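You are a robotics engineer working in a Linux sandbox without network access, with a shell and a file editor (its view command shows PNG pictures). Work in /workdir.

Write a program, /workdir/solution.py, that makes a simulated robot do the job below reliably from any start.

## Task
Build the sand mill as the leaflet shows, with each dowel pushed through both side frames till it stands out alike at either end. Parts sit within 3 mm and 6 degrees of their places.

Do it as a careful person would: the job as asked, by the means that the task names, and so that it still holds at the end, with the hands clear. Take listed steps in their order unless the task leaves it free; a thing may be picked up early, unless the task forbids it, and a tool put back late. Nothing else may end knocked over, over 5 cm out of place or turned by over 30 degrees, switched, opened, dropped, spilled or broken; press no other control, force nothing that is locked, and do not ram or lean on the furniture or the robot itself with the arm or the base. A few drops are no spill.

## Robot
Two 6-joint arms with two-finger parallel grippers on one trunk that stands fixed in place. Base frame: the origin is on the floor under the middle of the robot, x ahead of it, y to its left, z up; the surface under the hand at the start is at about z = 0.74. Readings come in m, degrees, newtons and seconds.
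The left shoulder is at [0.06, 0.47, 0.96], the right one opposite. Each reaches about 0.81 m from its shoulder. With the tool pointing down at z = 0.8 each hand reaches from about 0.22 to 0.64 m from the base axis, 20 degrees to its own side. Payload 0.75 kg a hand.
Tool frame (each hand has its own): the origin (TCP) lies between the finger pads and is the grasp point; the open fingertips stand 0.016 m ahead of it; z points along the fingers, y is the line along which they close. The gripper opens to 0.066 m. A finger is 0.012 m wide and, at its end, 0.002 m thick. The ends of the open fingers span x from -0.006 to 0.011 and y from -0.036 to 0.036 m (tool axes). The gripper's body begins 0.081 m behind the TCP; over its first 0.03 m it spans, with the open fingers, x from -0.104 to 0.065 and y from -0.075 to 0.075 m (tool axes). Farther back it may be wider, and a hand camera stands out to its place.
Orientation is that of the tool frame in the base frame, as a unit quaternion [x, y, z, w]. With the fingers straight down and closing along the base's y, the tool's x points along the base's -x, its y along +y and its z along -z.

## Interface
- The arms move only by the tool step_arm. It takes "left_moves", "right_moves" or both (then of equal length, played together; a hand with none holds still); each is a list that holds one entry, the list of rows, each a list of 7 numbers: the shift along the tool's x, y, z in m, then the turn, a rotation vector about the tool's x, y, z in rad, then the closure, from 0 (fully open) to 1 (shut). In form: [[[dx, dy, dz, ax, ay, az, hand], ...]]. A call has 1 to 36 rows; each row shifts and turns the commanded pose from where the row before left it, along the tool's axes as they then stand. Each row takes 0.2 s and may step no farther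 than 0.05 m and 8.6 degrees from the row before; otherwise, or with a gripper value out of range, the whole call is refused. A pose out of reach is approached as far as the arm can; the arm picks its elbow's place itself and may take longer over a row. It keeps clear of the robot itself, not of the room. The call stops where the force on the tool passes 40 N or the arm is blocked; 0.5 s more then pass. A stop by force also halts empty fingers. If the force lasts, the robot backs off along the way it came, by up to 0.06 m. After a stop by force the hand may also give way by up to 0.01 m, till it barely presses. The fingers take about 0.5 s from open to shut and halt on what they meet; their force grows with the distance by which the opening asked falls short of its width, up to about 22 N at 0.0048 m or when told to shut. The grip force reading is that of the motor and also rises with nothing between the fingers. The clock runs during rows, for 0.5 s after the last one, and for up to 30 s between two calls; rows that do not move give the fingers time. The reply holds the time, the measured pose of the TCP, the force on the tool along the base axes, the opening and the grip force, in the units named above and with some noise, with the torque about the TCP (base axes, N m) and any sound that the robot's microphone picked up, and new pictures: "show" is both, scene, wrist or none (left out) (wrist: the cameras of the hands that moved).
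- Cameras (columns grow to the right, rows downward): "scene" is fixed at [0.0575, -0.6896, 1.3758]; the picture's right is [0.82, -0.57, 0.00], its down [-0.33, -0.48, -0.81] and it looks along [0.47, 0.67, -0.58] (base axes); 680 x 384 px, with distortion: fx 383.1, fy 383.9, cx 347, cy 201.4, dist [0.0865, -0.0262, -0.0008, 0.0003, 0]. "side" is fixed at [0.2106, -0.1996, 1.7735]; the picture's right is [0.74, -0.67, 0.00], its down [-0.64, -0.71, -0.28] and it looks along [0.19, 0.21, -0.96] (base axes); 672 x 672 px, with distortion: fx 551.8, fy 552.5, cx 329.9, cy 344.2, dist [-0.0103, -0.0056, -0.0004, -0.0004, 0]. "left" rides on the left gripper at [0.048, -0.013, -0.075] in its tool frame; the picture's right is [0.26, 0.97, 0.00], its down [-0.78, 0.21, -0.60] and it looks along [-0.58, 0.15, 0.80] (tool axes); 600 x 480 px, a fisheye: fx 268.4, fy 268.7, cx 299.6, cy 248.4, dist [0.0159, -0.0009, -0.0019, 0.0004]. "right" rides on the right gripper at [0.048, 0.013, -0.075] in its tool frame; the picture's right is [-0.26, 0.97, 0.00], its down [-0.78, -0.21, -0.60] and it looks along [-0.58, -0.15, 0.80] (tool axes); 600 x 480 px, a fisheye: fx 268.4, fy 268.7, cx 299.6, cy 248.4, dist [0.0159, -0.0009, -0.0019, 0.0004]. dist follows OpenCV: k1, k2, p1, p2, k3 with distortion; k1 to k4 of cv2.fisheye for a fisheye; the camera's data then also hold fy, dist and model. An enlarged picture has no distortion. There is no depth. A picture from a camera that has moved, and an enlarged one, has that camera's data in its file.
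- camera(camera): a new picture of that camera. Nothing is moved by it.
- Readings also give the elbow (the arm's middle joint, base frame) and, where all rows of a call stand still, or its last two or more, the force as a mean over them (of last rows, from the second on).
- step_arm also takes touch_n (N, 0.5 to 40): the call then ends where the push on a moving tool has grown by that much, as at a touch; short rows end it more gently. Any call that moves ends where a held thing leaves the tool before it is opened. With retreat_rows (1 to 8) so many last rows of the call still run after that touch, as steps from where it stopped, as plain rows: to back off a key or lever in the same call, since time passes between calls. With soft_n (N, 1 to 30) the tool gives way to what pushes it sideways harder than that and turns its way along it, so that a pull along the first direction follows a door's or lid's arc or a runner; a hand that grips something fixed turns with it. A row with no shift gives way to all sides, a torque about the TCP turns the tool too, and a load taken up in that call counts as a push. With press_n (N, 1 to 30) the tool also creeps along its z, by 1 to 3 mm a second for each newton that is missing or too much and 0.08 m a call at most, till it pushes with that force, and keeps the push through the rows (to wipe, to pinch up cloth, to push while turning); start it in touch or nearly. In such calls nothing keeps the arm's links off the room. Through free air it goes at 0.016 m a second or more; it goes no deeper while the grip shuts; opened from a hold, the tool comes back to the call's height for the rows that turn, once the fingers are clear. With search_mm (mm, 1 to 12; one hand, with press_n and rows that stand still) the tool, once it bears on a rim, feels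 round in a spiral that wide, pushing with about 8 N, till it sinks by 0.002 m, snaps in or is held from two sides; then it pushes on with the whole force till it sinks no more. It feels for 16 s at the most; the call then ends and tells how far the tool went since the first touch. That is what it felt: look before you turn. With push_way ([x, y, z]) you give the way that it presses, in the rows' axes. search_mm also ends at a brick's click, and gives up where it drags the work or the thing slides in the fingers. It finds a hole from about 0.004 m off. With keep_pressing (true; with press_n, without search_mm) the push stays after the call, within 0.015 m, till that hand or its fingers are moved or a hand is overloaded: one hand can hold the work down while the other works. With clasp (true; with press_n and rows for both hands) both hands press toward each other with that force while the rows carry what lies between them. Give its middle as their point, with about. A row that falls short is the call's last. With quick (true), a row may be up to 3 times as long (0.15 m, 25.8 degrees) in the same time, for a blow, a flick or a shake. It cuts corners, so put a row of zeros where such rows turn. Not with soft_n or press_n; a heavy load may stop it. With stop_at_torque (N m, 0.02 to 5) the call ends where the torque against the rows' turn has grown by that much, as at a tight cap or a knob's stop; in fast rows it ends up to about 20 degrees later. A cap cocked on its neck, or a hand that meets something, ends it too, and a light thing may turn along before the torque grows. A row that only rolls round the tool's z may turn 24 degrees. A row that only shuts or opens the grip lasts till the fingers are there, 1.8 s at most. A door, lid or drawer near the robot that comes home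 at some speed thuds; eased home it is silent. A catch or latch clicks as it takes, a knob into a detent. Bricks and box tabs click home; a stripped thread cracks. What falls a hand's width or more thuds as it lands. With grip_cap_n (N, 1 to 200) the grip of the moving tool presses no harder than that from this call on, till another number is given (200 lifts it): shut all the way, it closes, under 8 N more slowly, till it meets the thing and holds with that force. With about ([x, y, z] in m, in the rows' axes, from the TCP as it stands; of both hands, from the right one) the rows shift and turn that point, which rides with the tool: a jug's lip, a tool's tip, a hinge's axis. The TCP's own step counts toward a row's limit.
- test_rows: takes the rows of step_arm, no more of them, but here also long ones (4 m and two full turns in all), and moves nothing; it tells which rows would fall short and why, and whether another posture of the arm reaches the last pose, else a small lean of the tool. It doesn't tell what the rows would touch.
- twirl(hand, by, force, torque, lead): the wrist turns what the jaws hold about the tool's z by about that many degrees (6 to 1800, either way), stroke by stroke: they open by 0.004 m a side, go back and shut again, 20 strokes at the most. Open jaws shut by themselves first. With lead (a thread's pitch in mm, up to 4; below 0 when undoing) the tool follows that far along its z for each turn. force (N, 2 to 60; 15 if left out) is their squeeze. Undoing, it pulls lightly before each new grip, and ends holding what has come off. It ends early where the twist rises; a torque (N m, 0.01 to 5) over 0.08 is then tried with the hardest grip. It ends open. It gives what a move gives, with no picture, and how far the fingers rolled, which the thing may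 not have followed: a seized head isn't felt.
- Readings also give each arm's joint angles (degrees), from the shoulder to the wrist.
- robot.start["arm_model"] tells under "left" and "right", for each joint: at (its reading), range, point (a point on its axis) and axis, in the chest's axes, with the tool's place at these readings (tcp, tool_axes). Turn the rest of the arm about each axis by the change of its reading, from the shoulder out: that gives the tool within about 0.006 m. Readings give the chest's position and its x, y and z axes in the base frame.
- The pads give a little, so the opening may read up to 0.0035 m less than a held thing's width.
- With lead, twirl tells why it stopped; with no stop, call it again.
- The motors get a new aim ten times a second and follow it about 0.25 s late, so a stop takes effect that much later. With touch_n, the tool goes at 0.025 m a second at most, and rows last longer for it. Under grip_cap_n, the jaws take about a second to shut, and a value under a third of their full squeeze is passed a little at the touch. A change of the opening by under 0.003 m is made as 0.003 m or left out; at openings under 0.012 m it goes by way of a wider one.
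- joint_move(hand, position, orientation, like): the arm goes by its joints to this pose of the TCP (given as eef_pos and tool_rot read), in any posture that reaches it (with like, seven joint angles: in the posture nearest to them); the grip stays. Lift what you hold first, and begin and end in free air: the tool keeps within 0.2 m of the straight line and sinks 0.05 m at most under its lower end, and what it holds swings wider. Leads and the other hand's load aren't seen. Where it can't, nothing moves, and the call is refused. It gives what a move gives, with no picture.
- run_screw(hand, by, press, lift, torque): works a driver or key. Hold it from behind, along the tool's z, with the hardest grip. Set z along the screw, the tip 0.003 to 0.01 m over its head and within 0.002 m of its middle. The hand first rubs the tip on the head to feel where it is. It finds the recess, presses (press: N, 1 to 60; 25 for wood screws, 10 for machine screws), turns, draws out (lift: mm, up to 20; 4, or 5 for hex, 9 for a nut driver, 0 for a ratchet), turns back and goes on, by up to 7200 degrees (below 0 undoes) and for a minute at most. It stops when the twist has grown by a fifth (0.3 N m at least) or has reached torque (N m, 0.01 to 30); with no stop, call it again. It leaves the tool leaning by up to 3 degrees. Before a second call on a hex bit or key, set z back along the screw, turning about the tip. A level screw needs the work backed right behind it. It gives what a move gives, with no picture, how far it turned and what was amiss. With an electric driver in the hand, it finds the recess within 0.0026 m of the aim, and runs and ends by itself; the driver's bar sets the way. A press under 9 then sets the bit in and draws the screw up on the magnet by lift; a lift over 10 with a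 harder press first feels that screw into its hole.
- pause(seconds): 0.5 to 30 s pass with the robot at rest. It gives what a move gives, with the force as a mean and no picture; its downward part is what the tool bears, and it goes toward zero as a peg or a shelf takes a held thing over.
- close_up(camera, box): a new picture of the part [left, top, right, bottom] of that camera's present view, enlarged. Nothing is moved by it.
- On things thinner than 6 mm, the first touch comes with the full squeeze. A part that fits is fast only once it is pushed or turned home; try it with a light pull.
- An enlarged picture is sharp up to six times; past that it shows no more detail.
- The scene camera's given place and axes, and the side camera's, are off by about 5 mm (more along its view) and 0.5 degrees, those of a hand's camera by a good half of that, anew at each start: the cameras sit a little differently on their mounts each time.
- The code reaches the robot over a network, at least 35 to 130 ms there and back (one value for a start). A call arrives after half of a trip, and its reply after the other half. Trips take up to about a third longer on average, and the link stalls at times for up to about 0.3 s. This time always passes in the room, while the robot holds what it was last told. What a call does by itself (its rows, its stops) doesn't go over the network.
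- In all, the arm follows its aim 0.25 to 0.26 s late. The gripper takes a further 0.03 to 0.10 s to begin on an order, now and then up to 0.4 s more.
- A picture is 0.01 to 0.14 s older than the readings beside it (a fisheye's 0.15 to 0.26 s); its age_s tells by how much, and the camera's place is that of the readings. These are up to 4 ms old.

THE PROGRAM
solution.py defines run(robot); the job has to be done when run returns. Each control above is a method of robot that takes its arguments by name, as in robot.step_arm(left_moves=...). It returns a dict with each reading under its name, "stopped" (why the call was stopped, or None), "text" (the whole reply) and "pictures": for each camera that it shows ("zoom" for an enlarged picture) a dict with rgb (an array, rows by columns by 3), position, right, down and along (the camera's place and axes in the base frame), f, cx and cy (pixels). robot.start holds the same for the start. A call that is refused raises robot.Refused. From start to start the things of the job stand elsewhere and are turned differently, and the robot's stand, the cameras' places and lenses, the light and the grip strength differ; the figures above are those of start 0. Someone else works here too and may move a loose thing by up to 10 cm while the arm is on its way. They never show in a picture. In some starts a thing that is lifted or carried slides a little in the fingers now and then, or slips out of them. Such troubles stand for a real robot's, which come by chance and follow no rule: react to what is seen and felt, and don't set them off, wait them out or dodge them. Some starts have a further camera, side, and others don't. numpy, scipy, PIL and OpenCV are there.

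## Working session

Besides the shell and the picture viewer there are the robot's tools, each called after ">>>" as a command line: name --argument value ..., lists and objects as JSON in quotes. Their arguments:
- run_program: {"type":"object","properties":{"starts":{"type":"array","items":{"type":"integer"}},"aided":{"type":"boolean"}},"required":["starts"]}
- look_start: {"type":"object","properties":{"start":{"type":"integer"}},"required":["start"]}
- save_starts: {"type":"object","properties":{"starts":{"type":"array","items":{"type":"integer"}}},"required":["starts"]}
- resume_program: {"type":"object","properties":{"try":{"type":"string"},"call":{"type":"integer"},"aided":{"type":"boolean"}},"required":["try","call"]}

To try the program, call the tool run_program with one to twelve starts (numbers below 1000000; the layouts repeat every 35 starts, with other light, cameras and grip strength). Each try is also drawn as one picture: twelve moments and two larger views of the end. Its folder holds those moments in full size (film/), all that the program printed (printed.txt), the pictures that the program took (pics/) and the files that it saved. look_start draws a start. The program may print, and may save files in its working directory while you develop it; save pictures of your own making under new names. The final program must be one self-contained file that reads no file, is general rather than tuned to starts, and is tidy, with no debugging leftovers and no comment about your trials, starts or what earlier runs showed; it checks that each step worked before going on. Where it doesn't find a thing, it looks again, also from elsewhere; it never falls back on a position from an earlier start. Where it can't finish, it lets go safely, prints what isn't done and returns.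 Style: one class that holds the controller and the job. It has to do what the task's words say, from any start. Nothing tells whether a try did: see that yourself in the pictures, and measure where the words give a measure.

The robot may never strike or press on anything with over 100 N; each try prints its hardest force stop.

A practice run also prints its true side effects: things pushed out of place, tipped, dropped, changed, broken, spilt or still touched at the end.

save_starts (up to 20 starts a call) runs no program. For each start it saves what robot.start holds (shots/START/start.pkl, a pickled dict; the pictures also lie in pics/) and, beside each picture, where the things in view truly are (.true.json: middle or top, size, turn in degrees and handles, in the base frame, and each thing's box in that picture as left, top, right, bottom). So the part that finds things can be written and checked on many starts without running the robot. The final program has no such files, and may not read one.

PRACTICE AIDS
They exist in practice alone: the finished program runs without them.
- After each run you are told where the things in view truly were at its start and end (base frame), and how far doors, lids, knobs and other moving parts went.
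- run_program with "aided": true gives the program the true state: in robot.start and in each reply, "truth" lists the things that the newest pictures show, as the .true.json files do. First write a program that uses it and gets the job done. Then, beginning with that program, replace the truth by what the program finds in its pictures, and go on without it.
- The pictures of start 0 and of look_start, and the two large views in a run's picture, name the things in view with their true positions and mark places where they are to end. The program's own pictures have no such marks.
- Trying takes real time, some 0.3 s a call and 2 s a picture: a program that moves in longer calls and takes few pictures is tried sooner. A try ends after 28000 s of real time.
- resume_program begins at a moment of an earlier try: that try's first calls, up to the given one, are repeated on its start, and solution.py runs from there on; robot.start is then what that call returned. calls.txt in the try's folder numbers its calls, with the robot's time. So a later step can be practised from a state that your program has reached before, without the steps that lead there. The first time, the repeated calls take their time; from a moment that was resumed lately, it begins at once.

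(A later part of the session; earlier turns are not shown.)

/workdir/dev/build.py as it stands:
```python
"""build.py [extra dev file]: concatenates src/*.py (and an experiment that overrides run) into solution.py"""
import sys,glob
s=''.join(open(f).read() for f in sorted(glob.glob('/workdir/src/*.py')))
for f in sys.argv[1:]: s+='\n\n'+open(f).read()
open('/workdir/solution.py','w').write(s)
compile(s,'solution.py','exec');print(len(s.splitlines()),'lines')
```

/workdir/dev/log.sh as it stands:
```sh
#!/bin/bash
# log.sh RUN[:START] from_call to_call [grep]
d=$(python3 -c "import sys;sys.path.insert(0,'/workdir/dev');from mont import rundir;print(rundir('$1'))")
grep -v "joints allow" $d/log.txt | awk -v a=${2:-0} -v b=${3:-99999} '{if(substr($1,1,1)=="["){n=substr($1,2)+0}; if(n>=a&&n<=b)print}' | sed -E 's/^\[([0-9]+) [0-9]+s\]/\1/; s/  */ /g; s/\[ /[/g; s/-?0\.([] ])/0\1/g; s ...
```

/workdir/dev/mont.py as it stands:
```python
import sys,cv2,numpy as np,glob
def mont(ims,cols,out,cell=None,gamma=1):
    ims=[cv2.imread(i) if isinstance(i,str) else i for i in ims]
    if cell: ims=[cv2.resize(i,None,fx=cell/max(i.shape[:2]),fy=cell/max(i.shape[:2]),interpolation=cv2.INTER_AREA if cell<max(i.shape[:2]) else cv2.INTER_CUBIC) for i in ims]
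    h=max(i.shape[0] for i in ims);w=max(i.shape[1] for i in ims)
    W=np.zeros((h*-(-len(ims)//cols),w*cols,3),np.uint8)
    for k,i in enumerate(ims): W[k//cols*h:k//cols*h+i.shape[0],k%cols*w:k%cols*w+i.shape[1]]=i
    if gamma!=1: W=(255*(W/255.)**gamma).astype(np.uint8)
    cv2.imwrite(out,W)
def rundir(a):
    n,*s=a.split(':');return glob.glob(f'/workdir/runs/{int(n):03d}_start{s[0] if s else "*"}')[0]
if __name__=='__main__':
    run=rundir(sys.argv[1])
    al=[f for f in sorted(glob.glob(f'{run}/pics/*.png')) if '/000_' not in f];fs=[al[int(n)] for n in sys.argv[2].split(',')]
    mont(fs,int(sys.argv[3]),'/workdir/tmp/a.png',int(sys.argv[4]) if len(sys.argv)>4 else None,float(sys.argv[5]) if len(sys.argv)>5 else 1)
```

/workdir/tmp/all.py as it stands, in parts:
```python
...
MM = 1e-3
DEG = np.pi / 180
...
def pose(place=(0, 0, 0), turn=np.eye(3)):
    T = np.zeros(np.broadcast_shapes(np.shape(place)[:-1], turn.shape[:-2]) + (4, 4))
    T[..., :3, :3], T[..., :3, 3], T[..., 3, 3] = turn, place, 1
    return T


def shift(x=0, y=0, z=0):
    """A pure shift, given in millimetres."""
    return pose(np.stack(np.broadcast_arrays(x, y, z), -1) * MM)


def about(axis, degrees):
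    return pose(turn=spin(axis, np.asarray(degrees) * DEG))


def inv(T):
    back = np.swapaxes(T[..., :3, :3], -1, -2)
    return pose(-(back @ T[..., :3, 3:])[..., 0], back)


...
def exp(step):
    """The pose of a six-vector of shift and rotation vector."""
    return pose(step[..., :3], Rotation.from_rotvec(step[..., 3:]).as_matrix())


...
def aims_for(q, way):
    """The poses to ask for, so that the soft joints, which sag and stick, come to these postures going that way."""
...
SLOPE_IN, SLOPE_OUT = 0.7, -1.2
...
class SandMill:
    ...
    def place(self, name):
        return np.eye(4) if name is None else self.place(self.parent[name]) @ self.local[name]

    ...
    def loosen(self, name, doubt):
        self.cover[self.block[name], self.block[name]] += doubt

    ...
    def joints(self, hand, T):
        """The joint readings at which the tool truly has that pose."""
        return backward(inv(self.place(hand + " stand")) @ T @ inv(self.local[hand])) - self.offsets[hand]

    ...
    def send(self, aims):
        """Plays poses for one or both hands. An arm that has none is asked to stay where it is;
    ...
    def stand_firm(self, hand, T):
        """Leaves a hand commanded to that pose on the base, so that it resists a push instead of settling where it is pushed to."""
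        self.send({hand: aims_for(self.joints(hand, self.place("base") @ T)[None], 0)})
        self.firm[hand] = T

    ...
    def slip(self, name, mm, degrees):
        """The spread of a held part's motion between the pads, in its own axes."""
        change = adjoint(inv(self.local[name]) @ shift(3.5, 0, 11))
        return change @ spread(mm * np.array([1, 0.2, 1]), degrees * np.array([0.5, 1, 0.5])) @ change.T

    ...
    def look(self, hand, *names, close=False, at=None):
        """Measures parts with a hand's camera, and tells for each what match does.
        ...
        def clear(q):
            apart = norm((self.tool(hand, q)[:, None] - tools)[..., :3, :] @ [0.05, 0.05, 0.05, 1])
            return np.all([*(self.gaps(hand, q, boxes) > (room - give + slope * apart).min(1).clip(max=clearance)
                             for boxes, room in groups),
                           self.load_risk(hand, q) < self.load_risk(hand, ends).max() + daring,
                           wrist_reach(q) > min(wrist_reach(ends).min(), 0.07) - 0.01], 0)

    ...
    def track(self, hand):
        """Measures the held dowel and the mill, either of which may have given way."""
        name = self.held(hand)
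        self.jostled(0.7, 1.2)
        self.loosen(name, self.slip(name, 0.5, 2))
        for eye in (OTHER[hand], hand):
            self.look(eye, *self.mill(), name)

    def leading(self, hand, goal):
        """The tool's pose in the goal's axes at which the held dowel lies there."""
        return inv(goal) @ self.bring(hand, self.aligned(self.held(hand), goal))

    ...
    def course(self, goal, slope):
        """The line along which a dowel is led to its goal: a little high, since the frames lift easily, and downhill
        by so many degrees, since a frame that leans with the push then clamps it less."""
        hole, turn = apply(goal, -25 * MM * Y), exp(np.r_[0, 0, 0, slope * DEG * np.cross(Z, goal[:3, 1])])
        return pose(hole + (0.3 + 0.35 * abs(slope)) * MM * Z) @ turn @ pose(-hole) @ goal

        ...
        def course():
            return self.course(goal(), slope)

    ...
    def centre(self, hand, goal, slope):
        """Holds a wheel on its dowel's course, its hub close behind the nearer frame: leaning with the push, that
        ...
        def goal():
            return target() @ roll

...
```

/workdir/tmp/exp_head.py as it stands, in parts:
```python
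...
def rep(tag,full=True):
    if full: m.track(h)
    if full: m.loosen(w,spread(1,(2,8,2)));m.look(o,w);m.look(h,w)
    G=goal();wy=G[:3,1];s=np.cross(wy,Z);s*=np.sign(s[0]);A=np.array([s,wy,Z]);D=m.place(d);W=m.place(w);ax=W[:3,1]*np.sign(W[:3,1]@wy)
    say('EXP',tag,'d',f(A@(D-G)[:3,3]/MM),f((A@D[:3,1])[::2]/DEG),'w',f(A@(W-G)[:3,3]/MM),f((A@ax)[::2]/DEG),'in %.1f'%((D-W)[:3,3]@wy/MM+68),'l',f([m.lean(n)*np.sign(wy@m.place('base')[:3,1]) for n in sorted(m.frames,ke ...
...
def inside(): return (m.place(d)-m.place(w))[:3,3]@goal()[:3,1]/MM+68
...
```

```bash
cd /workdir; cat dev/x_jam.py tmp/pre.py tmp/exp.py tmp/resume.txt; ls runs/069_start107 runs/058_start83; cat src/e_core.py
```

```text
exec(open('/workdir/dev/harness.py').read())
def dump():
    for n,v in(('matches',MATCHES),('pics',PICS),('servo',SERVO)): pickle.dump(v,open(n+'.pkl','wb'))
def report(m,tag,look=True):
    h=OTHER[m.holder];d,w=m.held(h),m.held(m.holder);goal=m.fitted[d]
    if look:
        m.track(h);m.loosen(w,m.slip(w,.5,2));m.look(m.holder,w)
    G=goal();D=inv(G)@m.place(d);W=inv(G)@m.place(w);ax=W[:3,1]*np.sign(W[1,1])
    Gb=pose(G[:3,3],m.place('base')[:3,:3]*np.sign(G[:3,1]@m.place('base')[:3,1])*[1,1,0]+m.place('base')[:3,:3]*[0,0,1])
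    D=inv(Gb)@m.place(d);W=inv(Gb)@m.place(w);ax=W[:3,1]*np.sign(W[1,1]);H=inv(Gb)@m.place(h);K=inv(Gb)@m.place(m.holder)
    print(tag,'dowel',np.round(D[:3,3]/MM,1),'dir',np.round(D[[0,2],1]/DEG,1),'wheel',np.round(W[:3,3]/MM,1),np.round(ax[[0,2]]/DEG,1),'in %.1f'%((D[1,3]-W[1,3])/MM+68),'hand y %.1f'%(H[1,3]/MM),'lean',np.round([m.lean(f) for f in m.frames],1),'base',mmdeg(m.place('base'))[[0,1,5]],'F',np.round(np.array(m.reply[h+'_ft_force'])@Gb[:3,:3],1),np.round(np.array(m.reply[m.holder+'_ft_force'])@Gb[:3,:3],1))
def run(robot):
    m,tag=begin(robot)
    try:
        exec(open('/workdir/tmp/exp.py').read(),globals()|{'m':m})
    except Exception as e:
        print('FAILED',repr(e),traceback.format_exc()[-600:])
    dump()
h=OTHER[m.holder];d,w=m.held(h),m.held(m.holder)
SPY.n=CALL
hole=('low axle','high axle')[WHEELS.index(w)]
def target(): return m.across_frames(*HOLES[hole])
roll=nearest(symmetries('dowel',5),inv(target())@m.place(d))
goal=lambda: target()@roll
m.fitted={k:(goal if k==d else (lambda k=k:m.place(k))) for k in m.fitted if k!=w}
m.lens={k:m.robot.camera(camera=k)['pictures'][k] for k in HANDS};m.resting=dict(m.q);m.firm={};m.surplus={};m.adrift=set()
S=pickle.load(open(SRC+'/servo.pkl','rb'))
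for k in HANDS: m.aim[k]=aims_for(m.q[k],0)
m.adrift={*HANDS}
B=m.place('base');m.local['base']=pose(np.r_[BASE[0]*MM,BASE[1]*MM,B[2,3]],spin(2,(BASE[2]-np.degrees(np.arctan2(B[1,0],B[0,0])))*DEG)@B[:3,:3])
for f in m.frames: m.local[f]=m.local[f]@exp(m.lean(f)*LEANING)
m.jostled(1.5,1);m.loosen(w,m.slip(w,1,2));m.look(m.holder,*m.mill(),w);m.track(h);m.track(h)
fed(m,h,0,0,m.to_go(d))
exec(open('/workdir/tmp/exp_head.py').read())
for loop in range(3):
    say('EXP loop',loop);t0=SPY.t
    ok=m.feed(h,lambda:m.to_go(d)-30,2,SLOPE_IN);say('EXP in',ok,round(SPY.t-t0));rep('in')
    t=m.robot.camera(camera='scene').get('truth') or []
    say('EXP truth',[(x['name'][-5:],x['centre']) for x in t if x['centre'][2]>.83])
    if not ok or loop==2: break
    t0=SPY.t;m.pull_out(h);say('EXP out',d not in m.fitted,round(SPY.t-t0))
    if d in m.fitted: break
    m.line(h,m.bring(h,m.aligned(d,goal()@shift(y=-90))),.3);m.look(o,*m.mill());say('EXP lean',[m.lean(n) for n in m.frames])
    if abs(m.worst_lean())>2: break
    m.centre(o,goal,SLOPE_IN);m.enter(h,goal,SLOPE_IN)
/workdir/runs/058_start83/state_758_axle.pkl
runs/058_start83:
calls.txt
film
film.png
log.txt
matches.pkl
pics
pics.pkl
printed.txt
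servo.pkl
solution.py
state_1018_recover.pkl
state_1071_recover.pkl
state_108_recover.pkl
state_1122_recover.pkl
state_1179_recover.pkl
state_149_seat.pkl
state_217_seat.pkl
state_24_survey.pkl
state_263_seat.pkl
state_48_place_base.pkl
state_495_axle.pkl
state_758_axle.pkl
state_862_recover.pkl
state_914_recover.pkl
state_964_recover.pkl
state_96_seat.pkl

runs/069_start107:
calls.txt
film
film.png
log.txt
matches.pkl
pics
pics.pkl
printed.txt
servo.pkl
solution.py
state_1115_recover.pkl
state_1191_recover.pkl
state_1244_survey.pkl
state_131_seat.pkl
state_1350_recover.pkl
state_1439_seat.pkl
state_1580_pin.pkl
state_1742_pin.pkl
state_1781_seat.pkl
state_180_seat.pkl
state_1823_seat.pkl
state_21_survey.pkl
state_224_seat.pkl
state_397_axle.pkl
state_631_axle.pkl
state_87_place_base.pkl
state_975_recover.pkl


# ---------------------------------------------------------------- the controller and the job

MODEL_ERROR = spread(0.15, 0.12)
CLEARANCE, LIFT = 22 * MM, 30 * MM
# Ever bolder searches for a route: waypoints, loss of room at an end, its gain with distance, clearance, risk to a load.
ROUTE_ROUNDS = ((70, 2 * MM, 0.15, CLEARANCE, 4), (140, 2 * MM, 0.08, 18 * MM, 5), (220, 3 * MM, 0.03, 14 * MM, 30))
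EVIDENCE = 0.6


class Setback(Exception):
    """A step didn't go as planned. The message may be followed by the name of a part that has to be looked for."""


class Failure(Exception):
    """The job can't be finished."""


class SandMill:
    def __init__(self, robot):
        self.robot = robot
        self.dice = np.random.default_rng(0)
        self.parent, self.local, self.block, self.kind = {}, {}, {}, {}
        self.cover = np.zeros((0, 0))
        self.q, self.opening, self.offsets = {}, {}, {}
        self.aim, self.closure, self.resting = {}, {}, {}
        self.adrift, self.firm, self.surplus, self.shunned = {*HANDS}, {}, {}, {hand: [] for hand in HANDS}
        self.shoulder, self.table_tone, self.lens = {}, {}, {}
        self.hold, self.gripped, self.lost = {}, {}, set()
        self.frames, self.dowels, self.fitted = [], [], {}
        self.site, self.holder, self.first_side, self.reserved = None, None, 1, []
        self.table, self.surveyed = ConvexHull(GROUND.reshape(-1, 3)[:, :2]).equations, False
        start = robot.start
        for hand in HANDS:
            picture = start["pictures"][hand]
            axes = Rotation.from_matrix(np.array([picture[k] for k in ("right", "down", "along")]).T).as_matrix()
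            shoulder = np.add(start["chest position"], start["arm_model"][hand]["point"][1])
            self.shoulder[hand], self.offsets[hand], self.lens[hand] = shoulder, np.zeros(6), picture
            self.add(hand + " stand", None, pose(shoulder), spread(4, 0.4))
            self.add(hand + " arm", hand + " stand", np.eye(4), np.diag(([0.5, 0.5, 0.5, 2, 1.5, 2] * np.array(DEG)) ** 2))
            self.add(hand, hand + " arm", np.eye(4), spread(0.35, 0.1))
            self.q[hand] = self.posture(start, hand)
            mount = inv(pose(shoulder) @ forward(self.q[hand])) @ pose(picture["position"], axes)
            self.add(hand + " camera", hand, mount, spread((2.5, 2.5, 3.5), 0.35))
            self.aim[hand], self.closure[hand], self.resting[hand] = aims_for(self.q[hand], 0), 0.0, self.q[hand]
        self.take(start)

    # ------------------------------------------------------------ what is known
    # Stands, arms, hands, cameras and parts form a tree of poses. Each has six numbers in the filter:
    # a small motion in its own axes or, for an arm, the errors of its six joints.

    def add(self, name, parent, T, doubt, kind=None):
        if name not in self.block:
            self.block[name] = slice(len(self.cover), len(self.cover) + 6)
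            self.cover = np.pad(self.cover, (0, 6))
        block = self.block[name]
        self.cover[block], self.cover[:, block] = 0, 0
        self.cover[block, block] = doubt
        self.parent[name], self.local[name] = parent, T
        if kind:
            self.kind[name] = kind

    def place(self, name):
        return np.eye(4) if name is None else self.place(self.parent[name]) @ self.local[name]

    def rates(self, name, seen_from=None):
        """How the pose of one thing, seen from another, changes with the numbers in the filter."""
        if name is None:
            return np.zeros((6, len(self.cover)))
        rates = adjoint(inv(self.local[name])) @ self.rates(self.parent[name])
        rates[:, self.block[name]] = jacobian(self.q[name[:-4]]) if name.endswith(" arm") else np.eye(6)
        if seen_from:
            rates -= adjoint(inv(self.place(name)) @ self.place(seen_from)) @ self.rates(seen_from)
        return rates

    def doubt(self, name, seen_from=None):
        rates = self.rates(name, seen_from)
        return rates @ self.cover @ rates.T

    def loosen(self, name, doubt):
        self.cover[self.block[name], self.block[name]] += doubt

    def learn(self, rates, matrix, vector):
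        """Takes in a measurement, given as an information matrix and vector."""
        across = self.cover @ rates.T
        gain = across @ np.linalg.inv(np.eye(len(rates)) + matrix @ rates @ across)
        self.cover = self.cover - gain @ matrix @ across.T
        self.cover = (self.cover + self.cover.T) / 2
        change = gain @ vector
        for name, block in self.block.items():
            if name.endswith(" arm"):
                self.offsets[name[:-4]] += change[block]
                self.local[name] = forward(self.q[name[:-4]] + self.offsets[name[:-4]])
            else:
                self.local[name] = self.local[name] @ exp(change[block])

    def assume(self, rates, changes, deviation):
        """Takes in something that has to be so: numbers that have these rates are to change by that much."""
        self.learn(rates, np.eye(len(rates)) / deviation ** 2, np.asarray(changes) / deviation ** 2)

    def attach(self, name, parent):
        """From now on the part moves with that parent."""
        change = np.eye(len(self.cover))
        change[self.block[name]] = self.rates(name, parent)
        self.local[name], self.parent[name] = inv(self.place(parent)) @ self.place(name), parent
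        self.cover = change @ self.cover @ change.T

    def turn_round(self, name):
        """Names the axes of a part that is the same both ways round the other way."""
        change = np.eye(len(self.cover))
        change[self.block[name], self.block[name]] = adjoint(about(2, 180))
        self.local[name], self.cover = self.local[name] @ about(2, 180), change @ self.cover @ change.T

    def held(self, hand):
        return next((name for name in self.kind if self.parent[name] == hand), None)

    def carried_by(self, name, carrier):
        return name is not None and (name == carrier or self.carried_by(self.parent[name], carrier))

    def posture(self, reply, hand):
        """The joint angles, made finer with the reading of the tool's pose."""
        q = np.delete(reply[hand + "_joint angles"], 2) * JOINT_SIGNS[hand] * DEG
        read = pose(reply[hand + "_eef_pos"] - self.shoulder[hand],
                    Rotation.from_quat(reply[hand + "_tool_rot"]).as_matrix())
        rates = jacobian(q)
        weighted = rates.T @ np.linalg.inv(spread(0.1, 0.04))
        return q + np.linalg.solve(weighted @ rates + np.eye(6) / (0.035 * DEG) ** 2,
                                   weighted @ log(inv(forward(q)) @ read))

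    def take(self, reply):
        """Takes in the readings. What is left of an arm's error fades as the arm moves on."""
        self.reply = reply
        for hand in HANDS:
            q, block = self.posture(reply, hand), self.block[hand]
            keep = np.exp(-np.abs(q - self.q[hand]).sum() / 0.8)
            self.cover[block] *= keep
            self.cover[:, block] *= keep
            self.loosen(hand, (1 - keep ** 2) * spread(0.35, 0.1) + spread(0.05, 0.015))
            self.local[hand] = exp(keep * log(self.local[hand]))
            self.local[hand + " arm"] = forward(q + self.offsets[hand])
            self.q[hand], self.opening[hand] = q, reply[hand + "_opening"] / MM

    def joints(self, hand, T):
        """The joint readings at which the tool truly has that pose."""
        return backward(inv(self.place(hand + " stand")) @ T @ inv(self.local[hand])) - self.offsets[hand]

    def tool(self, hand, q):
        return self.place(hand + " stand") @ forward(q + self.offsets[hand]) @ self.local[hand]

    # ------------------------------------------------------------ moving the arms

    def anchor(self, hand):
        """Sets the commanded pose anew where it isn't known well, at the place where the arm is.
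        The robot refuses that while its arms are close together; then it has to wait."""
        aim = aims_for(self.q[hand], 0)
        with suppress(self.robot.Refused):
            self.take(self.robot.joint_move(hand=hand, position=(aim[:3, 3] + self.shoulder[hand]).tolist(),
                                            orientation=Rotation.from_matrix(aim[:3, :3]).as_quat().tolist()))
            self.aim[hand], self.resting[hand] = aim, self.q[hand]
            self.adrift.discard(hand)

    def send(self, aims):
        """Plays poses for one or both hands. An arm that has none is asked to stay where it is;
        if it creeps away from there, its commanded pose must lie farther that way."""
        count = max(len(poses) for poses in aims.values())
        moves, ends, self.firm = {}, {}, {hand: T for hand, T in self.firm.items() if hand not in aims}
        for hand in (hand for hand in HANDS if hand not in self.firm):
            if hand not in aims and self.resting[hand] is not None:
                creep = log(inv(forward(self.resting[hand])) @ forward(self.q[hand]))
                if hand in self.adrift or norm(creep[:3]) < 0.7 * MM:
                    continue
                self.aim[hand] = self.aim[hand] @ exp(creep * 1.5 * MM / norm(creep[:3]))
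                say('   creep',hand,creep[:3]/MM)
            if hand in self.adrift:
                self.anchor(hand)
            poses = aims[hand] if hand in aims else aims_for(self.q[hand][None], 0)
            poses = np.concatenate([self.aim[hand][None], poses, np.repeat(poses[-1:], count - len(poses), 0)])
            moves[hand + "_moves"] = [np.c_[log(inv(poses[:-1]) @ poses[1:]), [self.closure[hand]] * count].tolist()]
            ends[hand], self.resting[hand] = poses[-1], None if hand in aims else self.q[hand]
        self.take(self.robot.step_arm(**moves))
        self.aim.update(ends)
        if self.reply["stopped"]:
            self.aim.update({hand: aims_for(self.q[hand], 0) for hand in ends})
            self.adrift, self.resting, self.firm = {*HANDS}, dict(self.q), {}
            raise Setback(f"the arm {self.reply['stopped']}")

    def follow(self, hand, path, speed=1.0, free=True, stay=False, retry=True):
        """Runs from the present posture along a path of postures, starting and ending softly, if need be ready to stay there.
        Where the tool comes to rest in free air tells how far off the commanded pose is."""
        path = np.vstack([self.q[hand], path])
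        lengths = pace(path, speed)
        if lengths[-1] > 30:
            path = resample(path, lengths, np.linspace(0, lengths[-1], 81))
            self.follow(hand, path[1:41], speed, free)
            return self.follow(hand, path[41:], speed, free)
        ramp = 1 + int(np.ceil(min(2.5, np.sqrt(lengths[-1]))))
        rate = np.convolve(np.ones(int(np.ceil(lengths[-1] + 1e-6))), np.ones(ramp))
        rows = resample(path, lengths, np.r_[0, np.cumsum(rate)] / rate.sum() * lengths[-1])
        way = np.clip(np.diff(rows, axis=0) * (rate.sum() / rate)[:, None] / (0.08 * DEG), -1, 1)
        aims = aims_for(rows[1:], way)[[*range(len(way)), *[-1] * (3 if stay else 1)]]
        self.send({hand: np.concatenate([aims, aims_for(rows[-1:], 0)]) if stay else aims})
        self.resting[hand] = self.q[hand] if stay else None
        miss = log(inv(forward(path[-1])) @ forward(self.q[hand]))
        if free and (norm(miss[:3]) > 8 * MM or norm(miss[3:]) > 3 * DEG):
            self.adrift.add(hand)
            say('   short',hand,miss[:3]/MM,self.q[hand]/DEG)
            if not retry or norm(miss[:3]) > 25 * MM:
                self.shunned[hand].append(path[-1])
                raise Setback(f"the {hand} arm fell short")
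            return self.follow(hand, path[-1:], 0.3, free, stay, False)
        if free:
            limit = np.repeat([2 * MM, 0.4 * DEG], 3)
            self.aim[hand] = self.aim[hand] @ exp((0.3 if lengths[-1] > 3 else 0.12) * np.clip(miss, -limit, limit))

    def line(self, hand, T, speed=1.0, free=True, stay=False):
        path = self.joints(hand, straight(self.place(hand), T, 12))
        if not np.isfinite(path).all() or np.abs(np.diff(path, axis=0)).max() > 25 * DEG:
            raise Setback("a straight move leads out of reach")
        self.follow(hand, path[1:], speed, free, stay)

    def trim(self, hand, T, mm=1.2, speed=0.3):
        """A short move through free air, repeated while the tool comes to rest farther off than that."""
        for _ in range(4):
            if norm((self.place(hand) - T)[:3, 3]) > mm * MM or norm(log(inv(T) @ self.place(hand))[3:]) > mm * DEG:
                self.line(hand, T, speed)

    def set_opening(self, hand, opening, rows=2):
        """Stands still with the fingers that many millimetres apart (None: as they are)."""
        if opening is not None:
            self.closure[hand] = float(np.clip(1 - opening / FULL_OPENING, 0, 1))
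        self.send({hand: np.repeat(aims_for(self.q[hand][None], 0), rows, 0)})
        self.resting[hand] = self.q[hand]

    def stand_firm(self, hand, T):
        """Leaves a hand commanded to that pose on the base, so that it resists a push instead of settling where it is pushed to."""
        self.send({hand: aims_for(self.joints(hand, self.place("base") @ T)[None], 0)})
        self.firm[hand] = T

    def play(self, hand, tools, way):
        """Runs a hand through a few poses that lie close together, one a row, pushing that way against a hand that
        stands firm. The joints give way, the waists most, which would turn the push aside and cock the work.
        Each joint is therefore commanded beyond its angle by what it has fallen short of, the push itself apart."""
        wanted, firm = {other: self.place("base") @ T[None] for other, T in self.firm.items()} | {hand: tools}, self.firm
        aims = {}
        for name, poses in wanted.items():
            q = np.vstack([self.q[name], self.joints(name, poses)])
            if not np.abs(np.diff(q, axis=0)).max() < 15 * DEG:
                raise Setback("a small move leads out of reach")
            ways = np.clip(np.diff(q, axis=0) / (0.05 * DEG), -1, 1) * (name == hand)
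            aims[name] = aims_for(q[1:] + self.surplus.get(name, 0), ways)[[*range(len(poses)), -1]]
        self.send(aims)
        self.firm = firm
        for name, poses in wanted.items():
            lag = (poses[-1] - self.place(name))[:3, 3] @ way * (name == hand)
            miss, aside = self.joints(name, pose(np.outer([0, -lag], way)) @ poses[-1]) - self.q[name]
            self.surplus[name] = np.clip(0.8 * self.surplus.get(name, 0) + np.r_[miss[0], 0.6 * aside[1:]], -0.8 * DEG, 0.8 * DEG)
            say('   surplus',name,miss/DEG,self.surplus[name]/DEG)

    def press(self, hand, force):
        """Leans on what the tool touches with that force (base axes), and eases off again."""
        q = self.q[hand]
        lean = COMPLIANCE * (jacobian(q)[:3].T @ (force @ self.place(hand)[:3, :3]))
        share = np.array([0.2, 0.4, 0.6, 0.8, 1, 1, 1])[:, None]
        self.send({hand: aims_for(q + share * lean, np.clip(lean / (0.3 * DEG), -1, 1))})
        self.set_opening(hand, None)
```

```bash
cd /workdir && export OMP_NUM_THREADS=1 && cat dev/feeds.py; python3 dev/feeds.py 067; python3 dev/feeds.py 069; cat tmp/exp_head.py; grep -n "def look" -A62 src/f_sight.py
```

```text
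import sys,re,glob
for d in sorted(glob.glob(f'/workdir/runs/{sys.argv[1]}_start*')):
    out=[];cur=None
    for l in open(d+'/log.txt'):
        w=l.split()
        if len(w)>2 and w[2] in('push_home','pull_out'): cur=[w[2][:4],0,0,0];out.append(cur)
        if ' FED ' in l and cur:
            cur[1 if ' w None' not in l else 2]+=1;cur[3]=max(cur[3],int(w[3]))
    L=open(d+'/log.txt').read()
    print(d[-8:],' '.join(f"{c[0] if c[0]=='pull' else ''}{c[1]}+{c[2]}(s{c[3]})" for c in out),'nudges',L.count('] nudge '),'braces',L.count('] brace '),'enter',L.count('ENTERED'),'short',L.count(' short '))
_start91 13+5(s0) 13+5(s0) 0+16(s0) 0+15(s0) nudges 3 braces 5 enter 4 short 0
_start92 9+4(s0) 13+4(s0) 0+17(s0) 0+14(s0) nudges 2 braces 4 enter 4 short 0
_start93 14+4(s1) 13+4(s1) 0+16(s1) 0+15(s0) nudges 2 braces 4 enter 4 short 0
_start94 13+5(s0) 22+4(s4) 0+17(s0) 0+19(s0) nudges 3 braces 5 enter 4 short 0
_start95 12+6(s1) 13+6(s0) 0+15(s0) 0+16(s0) nudges 2 braces 4 enter 4 short 0
_start96 11+5(s0) 12+6(s1) 0+14(s0) 0+16(s0) nudges 6 braces 12 enter 4 short 31
_start97 21+5(s4) 12+4(s0) 0+15(s0) 0+17(s0) nudges 5 braces 7 enter 4 short 0
_start98 22+5(s2) 12+3(s1) 0+37(s14) 0+17(s0) nudges 2 braces 5 enter 4 short 0
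start100 14+5(s1) 16+5(s1) 0+17(s0) 0+18(s1) nudges 2 braces 4 enter 4 short 0
start101 14+6(s1) 13+5(s0) 0+15(s0) 0+17(s0) nudges 2 braces 4 enter 4 short 0
start102 14+6(s2) 13+5(s0) 0+17(s1) 0+17(s1) nudges 3 braces 5 enter 4 short 0
start104 13+4(s0) 15+4(s2) 0+17(s1) 0+18(s0) nudges 4 braces 6 enter 4 short 0
start105 12+6(s2) 12+4(s0) 0+17(s0) 0+15(s0) nudges 4 braces 6 enter 4 short 1
start106 14+5(s1) 12+5(s0) 0+16(s0) 0+15(s0) nudges 2 braces 4 enter 4 short 0
start107 14+5(s1) 28+0(s9) 34+0(s13) 2+15(s14) 2+4(s0) 0+17(s0) 0+16(s0) nudges 4 braces 8 enter 4 short 0
_start99 12+5(s0) 13+6(s0) 0+18(s0) 0+15(s0) nudges 3 braces 5 enter 4 short 0
CALL,SRC,BASE=620,'/workdir/runs/058_start83',(377.2,96,1.2)
exec(open('/workdir/tmp/pre.py').read())
o=m.holder
f=lambda v:'['+' '.join('%.1f'%x for x in v)+']'
def rep(tag,full=True):
    if full: m.track(h)
    if full: m.loosen(w,spread(1,(2,8,2)));m.look(o,w);m.look(h,w)
    G=goal();wy=G[:3,1];s=np.cross(wy,Z);s*=np.sign(s[0]);A=np.array([s,wy,Z]);D=m.place(d);W=m.place(w);ax=W[:3,1]*np.sign(W[:3,1]@wy)
    say('EXP',tag,'d',f(A@(D-G)[:3,3]/MM),f((A@D[:3,1])[::2]/DEG),'w',f(A@(W-G)[:3,3]/MM),f((A@ax)[::2]/DEG),'in %.1f'%((D-W)[:3,3]@wy/MM+68),'l',f([m.lean(n)*np.sign(wy@m.place('base')[:3,1]) for n in sorted(m.frames,key=lambda n:m.place(n)[:3,3]@wy)]),'b',f(mmdeg(m.place('base'))[[0,1,5]]),'g',f(mmdeg(inv(m.place(d))@m.place(h))[:3]),'s',*[f(m.surplus[k]) for k in (h,o) if k in m.surplus])
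def shot(hand,point,tag,half=45):
    from PIL import Image
    px=project(m.lens[hand],apply(inv(m.place(hand+' camera')),point[None]))[0]
    px=np.clip(px,half,[599-half,479-half])
    Image.fromarray(m.robot.close_up(camera=hand,box=[int(v) for v in(*(px-half),*(px+half))])['pictures']['zoom']['rgb']).save(f'shot_{tag}.png')
def inside(): return (m.place(d)-m.place(w))[:3,3]@goal()[:3,1]/MM+68
def tilt(post,pitch,yaw):
    wy=goal()[:3,1];s=np.cross(wy,Z);P=m.place(w)[:3,3]-wy*(20-max(inside(),0)/2)*MM
    return inv(m.place('base'))@pose(P)@exp(np.r_[0,0,0,(pitch*s+yaw*Z)*DEG])@pose(-P)@m.place('base')@post
def torques():
    out=[]
    for k in(h,o):
        T=m.place(k);r=m.reply;W=np.r_[np.array(r[k+'_ft_force'])@T[:3,:3],np.array(r[k+'_ft_torque'])@T[:3,:3]]
        out.append((k,jacobian(m.q[k]).T@W,m.q[k].copy(),backward(m.aim[k]),backward(aims_for(m.q[k],0))))
    TQ.append(out);pickle.dump(TQ,open('tq.pkl','wb'))
TQ=[]
def play2(tools,hold_beyond):
    aims={}
    q=np.vstack([m.q[h],m.joints(h,tools)]);aims[h]=aims_for(q[1:],np.clip(np.diff(q,axis=0)/(.05*DEG),-1,1))[[*range(len(tools)),-1]]
    q=m.joints(o,m.place('base')@post);q[0]+=hold_beyond;aims[o]=aims_for(q[None],0)
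    m.send(aims);m.firm={o:post}
def frame_slip():
    return m.depth(d,0)
BEY=[0.]
def cycle(step,dx=0,dz=0,swing=12,wob=0,n=12,turns=1):
    G=m.course(goal(),SLOPE_IN);share=np.linspace(0,1,n+1)[1:];wy=G[:3,1];s=np.cross(wy,Z)
    along=(inv(G)@m.place(h)@inv(lead))[1,3]/MM+step*(.3+.7*share);a=2*np.pi*turns*share;env=np.minimum(1,4*np.minimum(share,1-share))
    off=((dx+wob*env*np.cos(a))[:,None]*s+(dz+wob*env*np.sin(a))[:,None]*Z)*MM
    before=frame_slip();play2(pose(off)@G@shift(y=along)@about(1,swing*np.sin(2*np.pi*share))@lead,BEY[0])
    BEY[0]=np.clip(.7*BEY[0]+.8*(m.joints(o,m.place('base')@post)[0]-m.q[o][0]),-1.2*DEG,1.2*DEG)
    F=[np.array(m.reply[k+'_ft_force'])@np.array([s,wy,Z]).T for k in(h,o)];miss=np.array([s,wy,Z])@(m.place(h)-G@shift(y=along[-1])@lead)[:3,3]/MM
    m.track(h);slip=frame_slip()-before
    rep(f'x{dx:+d} z{dz:+d} sw{swing} wb{wob} SLIP {slip:.1f} miss {f(miss)} F {f(F[0])} {f(F[1])} by {BEY[0]/DEG:.2f}',False)
    return slip
79:    def look(self, hand, *names, close=False, at=None):
80-        """Measures parts with a hand's camera, and tells for each what match does.
81-        Then it looks closer at each of them, or at all around one point."""
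82-        for arm in HANDS:
83-            self.loosen(arm, spread(0.1, 0.03))
84-        whole = self.develop(hand, self.robot.camera(camera=hand)["pictures"][hand])
85-        seen = [self.match(whole, name) for name in names]
86-        found = [name for name, there in zip(names, seen) if there]
87-        for name in found if close else ():
88-            self.look_closer(hand, apply(self.place(name), SHAPES[self.kind[name]]["points"]), [name])
89-        if at is not None and found:
90-            self.look_closer(hand, at + 0.03 * np.vstack([np.eye(3), -np.eye(3)]), found)
91-        return seen
92-
93:    def look_closer(self, hand, points, names):
94-        """Measures parts in an enlarged picture of these points, unless they are large enough as they are."""
95-        lens, points = self.lens[hand], apply(inv(self.place(hand + " camera")), points)
96-        pixels = project(lens, points[in_view(lens, points)])
97-        if len(pixels) < 4 or np.ptp(pixels, axis=0).max() > 260:
98-            return
99-        half = max(np.ptp(pixels, axis=0).max() / 2 + 12, 60)
100-        middle = np.clip((pixels.min(0) + pixels.max(0)) / 2, half, np.array(lens["rgb"].shape[1::-1]) - half - 1)
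101-        box = [int(v) for v in (*(middle - half), *(middle + half))]
102-        picture = self.develop(hand, self.robot.close_up(camera=hand, box=box)["pictures"]["zoom"])
103-        for name in names:
104-            self.match(picture, name)
105-
106-    def insight(self, hand, tool, name):
107-        """How much a picture from that pose of the tool would tell about a part."""
108-        camera = tool @ self.local[hand + " camera"]
109-        seen = marks(self.lens[hand], SHAPES[self.kind[name]], inv(camera) @ self.place(name),
110-                     self.screens(hand, camera, but=[name]), 200)
111-        if seen is None:
112-            return 0.0
113-        matrix = seen["rate"].T @ seen["rate"] / max(1, len(seen["rate"]) / 40)
114-        return 0.5 * np.linalg.slogdet(np.eye(6) + spread(1, 1) @ np.linalg.solve(np.eye(6) + matrix @ MODEL_ERROR, matrix))[1]
115-
116-    def viewpoints(self, hand, focus, names, keep_clear=()):
117-        """Postures from which a hand's camera shows these parts well, the best first; with no parts, new ones from afar."""
118-        ranges = ((-180, 10, -180, 180), (180, 85, 180, 280)) if names else ((-180, 0, -180, 280), (180, 50, 180, 400))
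119-        azimuth, tilt, roll, distance = self.dice.uniform(*ranges, (1500, 4)).T
120-        eye = self.local[hand + " camera"][:3, 3] / MM
121-        tools = pose(focus) @ pointing(azimuth, tilt, roll) @ shift(0.15 * distance - eye[0], -eye[1], -distance - eye[2])
122-        if names:
123-            tools[0] = self.place(hand)
124-        q = self.joints(hand, tools)
125-        cost = strain(q) + 0.3 * np.abs(np.abs(q - self.q[hand]).max(1) - (0 if names else 1.2))
126-        some = np.argsort(cost)[:min(300, np.isfinite(cost).sum())]
127-        if len(some):
128-            some = some[self.gaps(hand, q[some], self.obstacles(hand, more=keep_clear)) > CLEARANCE][:40]
129-        gain = [sum(self.insight(hand, tools[k], name) for name in names) for k in some]
130-        return q[some[np.argsort(cost[some] - gain)]]
```

```bash
cd /workdir && sed -n 540,548p runs/069_start107/calls.txt | cut -c1-150; echo /workdir/runs/069_start107/state_631_axle.pkl > tmp/resume.txt
sed -i "1s#.*#CALL,SRC,BASE=globals().get('BED',(544,'/workdir/runs/069_start107',(400.6,91.9,-15.1)))#" tmp/exp_head.py
cat >> tmp/exp_head.py <<'EOF'
def play3(tools,posts,way):
    wanted={o:m.place('base')@posts,h:tools};aims={}
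    for name,poses in wanted.items():
        q=np.vstack([m.q[name],m.joints(name,poses)])
        ways=np.clip(np.diff(q,axis=0)/(0.05*DEG),-1,1)*(name==h or len(poses)>1)
        if name==o: ways[-1]=0
        aims[name]=aims_for(q[1:]+m.surplus.get(name,0),ways)[[*range(len(poses)),-1]]
    m.send(aims);m.firm={o:posts[-1]}
    for name,poses in wanted.items():
        lag=(poses[-1]-m.place(name))[:3,3]@way*(name==h)
        miss,aside=m.joints(name,pose(np.outer([0,-lag],way))@poses[-1])-m.q[name]
        m.surplus[name]=np.clip(0.8*m.surplus.get(name,0)+np.r_[miss[0],0.6*aside[1:]],-0.8*DEG,0.8*DEG)
def cyc(step=3,swing=12,cone=0,turns=1,n=12,counter=0,pitch=0,yaw=0,tag=''):
    G=m.course(goal(),SLOPE_IN);share=np.linspace(0,1,n+1)[1:];wy=G[:3,1];s=np.cross(wy,Z);sg=np.sign(s[0])
    along=(inv(G)@m.place(h)@inv(lead))[1,3]/MM+step*(.3+.7*share);a=2*np.pi*turns*share;env=np.minimum(1,4*np.minimum(share,1-share))
    tools=G@shift(y=along)@about(1,swing*np.sin(2*np.pi*share))@lead
    P=(m.place('base')@post@m.local[w])[:3,3]-wy*(20-max(inside(),0)/2)*MM
    rv=(pitch+cone*env*np.cos(a))[:,None]*s-sg*(yaw+cone*env*np.sin(a))[:,None]*Z-(counter*np.sin(2*np.pi*share))[:,None]*wy
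    posts=inv(m.place('base'))@pose(P)@exp(np.c_[0*rv,rv*DEG])@pose(-P)@m.place('base')@post
    before=inside();play3(tools,posts if cone or counter else posts[-1:],wy)
    m.track(h);m.loosen(w,m.slip(w,.3,1));m.look(o,w)
    rep(f'st{step} sw{swing} cone{cone} ct{counter} p{pitch} y{yaw} SLIP {inside()-before:.1f}',False)
def ready():
    global lead,post
    m.surplus.clear();m.firm.pop(o,None);lead=m.leading(h,goal());post=m.centre(o,goal,SLOPE_IN);m.stand_firm(o,post)
EOF
sed -i "s/'s',\*\[f(m.surplus\[k\]) for k in (h,o) if k in m.surplus\]/'s',*['%.1f'%(m.surplus[k][0]\/DEG) for k in (h,o) if k in m.surplus]/" tmp/exp_head.py
cat > tmp/exp.py <<'EOF'
exec(open('/workdir/tmp/exp_head.py').read())
rep('start');ready()
for k in range(4): cyc()
for k in range(5):
    if inside()<39: cyc(cone=2)
EOF
python3 dev/build.py dev/x_jam.py
```

```text
540 842.9 s camera
541 843.2 s camera
542 846.6 s step_arm
543 846.7 s camera
544 846.9 s camera
545 850.2 s step_arm
546 850.3 s camera
547 850.7 s camera
548 850.9 s camera
2899 lines
```

>>> resume_program --try "069_start107" --call 544 --aided true

```text
start 107: the program ran to its end; ended at 894 s after 40 calls; force stops 0; side effects: sand mill red wheel is still touched; sand mill dowel is still touched; picture: runs/070_start107/film.png
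truly, at the start (base frame, m): mill base middle [0.367, 0.104, 0.749], turned -92.0 degrees; catch tray middle [0.302, 0.288, 0.753], turned 2.0 degrees; side frame middle [0.456, 0.487, 0.836], turned -60.0 degrees; side frame middle [0.409, 0.461, 0.836], turned -60.0 degrees; paddle wheel middle [0.368, -0.14, 0.772], turned 0.0 degrees; paddle wheel middle [0.49, 0.203, 0.768], turned 33.0 degrees; dowel middle [0.242, 0.008, 0.755], turned -93.0 degrees; dowel middle [0.24, -0.035, 0.755], turned -93.0 degrees; dowel middle [0.237, -0.079, 0.755], turned -93.0 degrees; dowel middle [0.234, -0.123, 0.755], turned -93.0 degrees; top deck middle [0.5, -0.154, 0.755], turned -113.0 degrees; sand hopper middle [0.248, 0.506, 0.762], turned -139.0 degrees; sand sieve middle [0.234, 0.107, 0.75], turned 37.0 degrees; wheel cradle middle [0.343, -0.115, 0.745], turned -95.0 degrees; dowel rest middle [0.238, -0.057, 0.748], turned -93.0 degrees; deck rest middle [0.5, -0.154, 0.746], turned -113.0 degrees
truly, at the end (base frame, m): mill base middle [0.405, 0.089, 0.749], turned -15.0 degrees; catch tray middle [0.406, 0.088, 0.759], turned -15.0 degrees; side frame middle [0.4, 0.063, 0.838], turned -15.0 degrees; side frame middle [0.412, 0.113, 0.836], turned -15.0 degrees; paddle wheel middle [0.43, 0.084, 0.812], turned 160.0 degrees; paddle wheel middle [0.382, 0.095, 0.854], turned 166.0 degrees; dowel middle [0.429, 0.083, 0.813], turned 176.0 degrees; dowel middle [0.371, 0.057, 0.856], turned 162.0 degrees; dowel middle [0.237, -0.082, 0.755], turned -93.0 degrees; dowel middle [0.234, -0.126, 0.755], turned -93.0 degrees; top deck middle [0.5, -0.154, 0.755], turned -113.0 degrees; sand hopper middle [0.248, 0.506, 0.762], turned -139.0 degrees; sand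 sieve middle [0.565, 0.3, 0.75], turned 77.0 degrees; wheel cradle middle [0.343, -0.114, 0.745], turned -95.0 degrees; dowel rest middle [0.238, -0.059, 0.748], turned -93.0 degrees; deck rest middle [0.5, -0.154, 0.746], turned -113.0 degrees
FAILED Setback('the arm stopped in row 12 (right hand): the held thing left the tool; the commanded pose is now the measured one') Traceback (most recent call last):
  File "solution.py", line 2896, in run
    exec(open('/workdir/tmp/exp.py').read(),globals()|{'m':m})
    ~~~~^^^^^^^^^^^^^^^^^^^^^^^^^^^^^^^^^^^^^^^^^^^^^^^^^^^^^^
  File "<string>", line 3, in <module>
  File "<string>", line 63, in cyc
  File "<string>", line 51, in play3
  File "<string>", line 70, in send
  File "solution.py", line 1215, in send
    raise Setback(f"the arm {self.reply['stopped']}")
<run_path>.Setback: the arm stopped in row 12 (right hand): the held thing left the tool; the commanded pose is now the measured one
```

```bash
cd /workdir; d=$(ls -d runs/* | tail -1); echo $d; grep 'EXP\|FED' $d/log.txt | tr -s ' ' | cut -c1-220
```

```text
runs/070_start107
[551 0s] FED 0 0 left 49.0 d [4.6 -49.0 8.4] [-2.3 -4.9] w [1.7 1.9 0.9] l [1.4 1.2] b [400.5 91.8 -15.0] s up 0.2 tip 0.3
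[555 0s] EXP start d [4.2 -48.9 7.5] [-2.9 -5.9] w [1.3 1.9 1.2] [-0.5 -0.7] in 17.2 l [1.3 1.1] b [400.8 91.9 -15.0] g [0.8 -37.5 -11.2] s
[575 882s] EXP st3 sw12 cone0 ct0 p0 y0 SLIP -0.3 d [2.6 -48.8 4.5] [-0.4 -1.6] w [1.4 2.7 0.3] [0.1 0.1] in 16.5 l [2.3 3.8] b [403.0 91.3 -14.8] g [0.8 -37.2 -10.8] s 0.7 -0.8
[579 886s] EXP st3 sw12 cone0 ct0 p0 y0 SLIP 2.0 d [-0.2 -46.7 -0.5] [-0.5 -0.4] w [0.6 2.7 0.8] [-0.6 0.5] in 18.5 l [1.5 3.3] b [403.1 91.6 -14.7] g [1.0 -37.5 -10.9] s 0.7 -0.8
[583 890s] EXP st3 sw12 cone0 ct0 p0 y0 SLIP 0.1 d [-0.5 -46.1 -1.5] [-0.6 -0.7] w [0.9 3.3 0.8] [-0.8 0.0] in 18.7 l [0.4 2.3] b [404.1 91.0 -14.7] g [1.8 -37.5 -12.4] s 0.8 -0.8
```

```bash
cd /workdir && W=170 dev/log.sh 069:107 608 640 | grep -v surplus | grep -v 'base\b.*n[0-9]\|frame [12] [0-9]' | head -70
```

```text
608 m780 p249 r dowel 3 0.89/0.78 n50 s1 [0 -0.3 -0.3 -0.3 -0.3 -0.1]
608 FED 5 1 left 16.4 d [0.6 -35.4 1.1] [0.7 0.2] w [1.3 1.9 1.2] l [0.6 0.9] b [404.2 90.5 -14.6] s [0.6 -0.3 0.3 0.8 0.1 -0.6] [-0.8 0.3 -0.2 -0.4 -0.4 0.1] up 1.4 tip 
608 twist 12 3.0
610 m784 p250 l dowel 3 0.88/0.81 n22 s6 [0 -0.9 0.8 -0.4 0.1 -0.3]
611 m788 p251 r dowel 3 0.86/0.64 n47 s1 [0 0.4 -0.5 -1.4 -0.2 -0.3]
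611 FED 6 2 left 16.5 d [0.1 -35.5 0.2] [0.6 -1.4] w [1.7 1.5 1.3] l [0.5 0.8] b [404.1 90.6 -14.6] s [0.5 -0.4 0.2 0.3 0.0 -0.3] [-0.8 0.4 -0.3 -0.4 -0.4 -0.0] up 1.6 ti
611 twist 12 -3.0
613 m792 p252 l dowel 3 WIDE 0.88/0.85 n21 s2 [-0.5 -6.7 0.3 0 -0.2 0.1]
614 m796 p253 r dowel 3 0.86/0.08 n41 s2 [-0.4 -0.3 1.2 1.4 0 0 ]
615 m800 p254 l red 0.79/0.59 n88 s0 [0 -0.1 0.1 -0.3 0.1 0 ]
618 creep right [0.2 1.08 -0.53]
619 creep right [-0.14 -0.93 0.27]
620 centred 0.75 [0 -0.1 0.2] [0.49 0.19 0.38]
621 twist 12 4.5
623 m804 p255 l dowel 3 0.81/0.46 n22 s0 [0 -0.1 0.3 0 0.1 0.1]
624 m808 p256 r dowel 3 0.90/0.85 n41 s9 [-0.6 0.5 1.5 0.5 -0.9 -0.3]
624 FED 7 0 left 26.4 d [0.7 -44.2 -0.4] [0.1 -0.2] w [1.5 -0.6 1.2] l [0.3 2.0] b [404.1 90.2 -14.5] s [0.2 -0.2 0.2 0.4 -0.0 -0.1] [-0.4 -0.0 0.1 -0.0 -0.1 0.1] up 2.1 
624 twist 12 3.0
626 m812 p257 l dowel 3 0.92/0.91 n24 s9 [0.2 -0.9 0.8 -1.2 0.4 -0.5]
627 m816 p258 r dowel 3 0.91/0.86 n43 s9 [-0.5 1. 1.4 -0.4 -0.5 -0.3]
627 FED 8 1 left 25.9 d [0.3 -43.9 0.4] [-0.0 -2.0] w [1.4 -0.8 1.8] l [0.5 2.0] b [404.4 90.3 -14.5] s [0.3 -0.4 0.3 0.5 -0.1 -0.1] [-0.6 0.1 0.1 -0.1 -0.3 0.0] up 2.8 t
627 twist 12 3.0
629 m820 p259 l dowel 3 0.91/0.91 n24 s8 [-0.6 -1. 1.1 -0.3 0.1 0.7]
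630 m824 p260 r dowel 3 0.89/0.81 n45 s10 [-0.5 1.3 1.6 -0.4 -0.2 -0.3]
630 FED 9 2 left 26.0 d [0.2 -43.8 0.2] [-0.6 -3.0] w [1.5 -1.0 2.0] l [0.5 2.2] b [404.2 90.0 -14.6] s [0.1 -0.6 0.3 0.8 0.2 -0.5] [-0.8 0.2 0.1 -0.1 -0.2 0.1] up 2.8 ti
630 twist 12 -3.0
631 TEXT stopped in row 10 (right hand): the held thing left the tool; the commanded pose is now the measured one stopped in row 10 (right hand): the held thing left the 
631 SAVED 631_axle
631 SETBACK ('the arm stopped in row 10 (right hand): the held thing left the tool; the commanded pose is now the measured one',) ['assemble', 'g', 'g', 'axle', 'g', 'pus
631 recover False
632 withdraw left
632 let_go left base 110
635 withdraw right
638 empty_hands
638 review
638 step_aside right
638 creep left [0.13 0.08 -0.87]
```

```bash
cd /workdir && export OMP_NUM_THREADS=1 && cat dev/show.py; python3 dev/show.py 069:107 776,784,792,804,812,820,780,788,796,808,816,824 6 300
```

```text
"""show.py RUN[:START] m1,m2,.. cols [cell]: overlays of logged matches (guess yellow, fit magenta) -> tmp/a.png"""
import sys
exec(open('/workdir/dev/lib.py').read())
from mont import rundir
FORMS=dict(SHAPES,f1=FINGERS[1],f2=FINGERS[-1],pl=PALMS['left'],pr=PALMS['right'],link=LINK)
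def pic(run,n):
    fs=sorted((f for f in glob.glob(run+'/pics/*.png') if '/000_' not in f),key=lambda f:int(f.split('/')[-1].split('_')[0]))
    p=pickle.load(open(run+'/pics.pkl','rb'))[n];p['rgb']=cv2.imread(fs[n-1])[:,:,::-1].copy();return p
def load(run,k):
    M=pickle.load(open(run+'/matches.pkl','rb'))[k];p=pic(run,M['pic'])
    p['tone']=tones(p['rgb'])-p['table']+np.float32([0,0,0 if p.get('model')=='fisheye' else .2])
    return M,p,[(FORMS[n]['solids'],T,m) for n,T,m in M['screens']]
if __name__=='__main__':
    run=rundir(sys.argv[1]);ims=[]
    for k in sys.argv[2].split(','):
        M,p,scr=load(run,int(k.strip('gwr')));T=M['guess'] if 'g' in k or M['pose'] is None else M['pose']
        im=draw(p,[] if 'r' in k else [(SHAPES[M['kind']],T,scr)],2,'w' not in k).copy();cv2.putText(im,k,(5,25),0,.9,(0,255,0),2);ims.append(im)
    mont(ims,int(sys.argv[3]),'/workdir/tmp/a.png',int(sys.argv[4]) if len(sys.argv)>4 else 600,.8)
```

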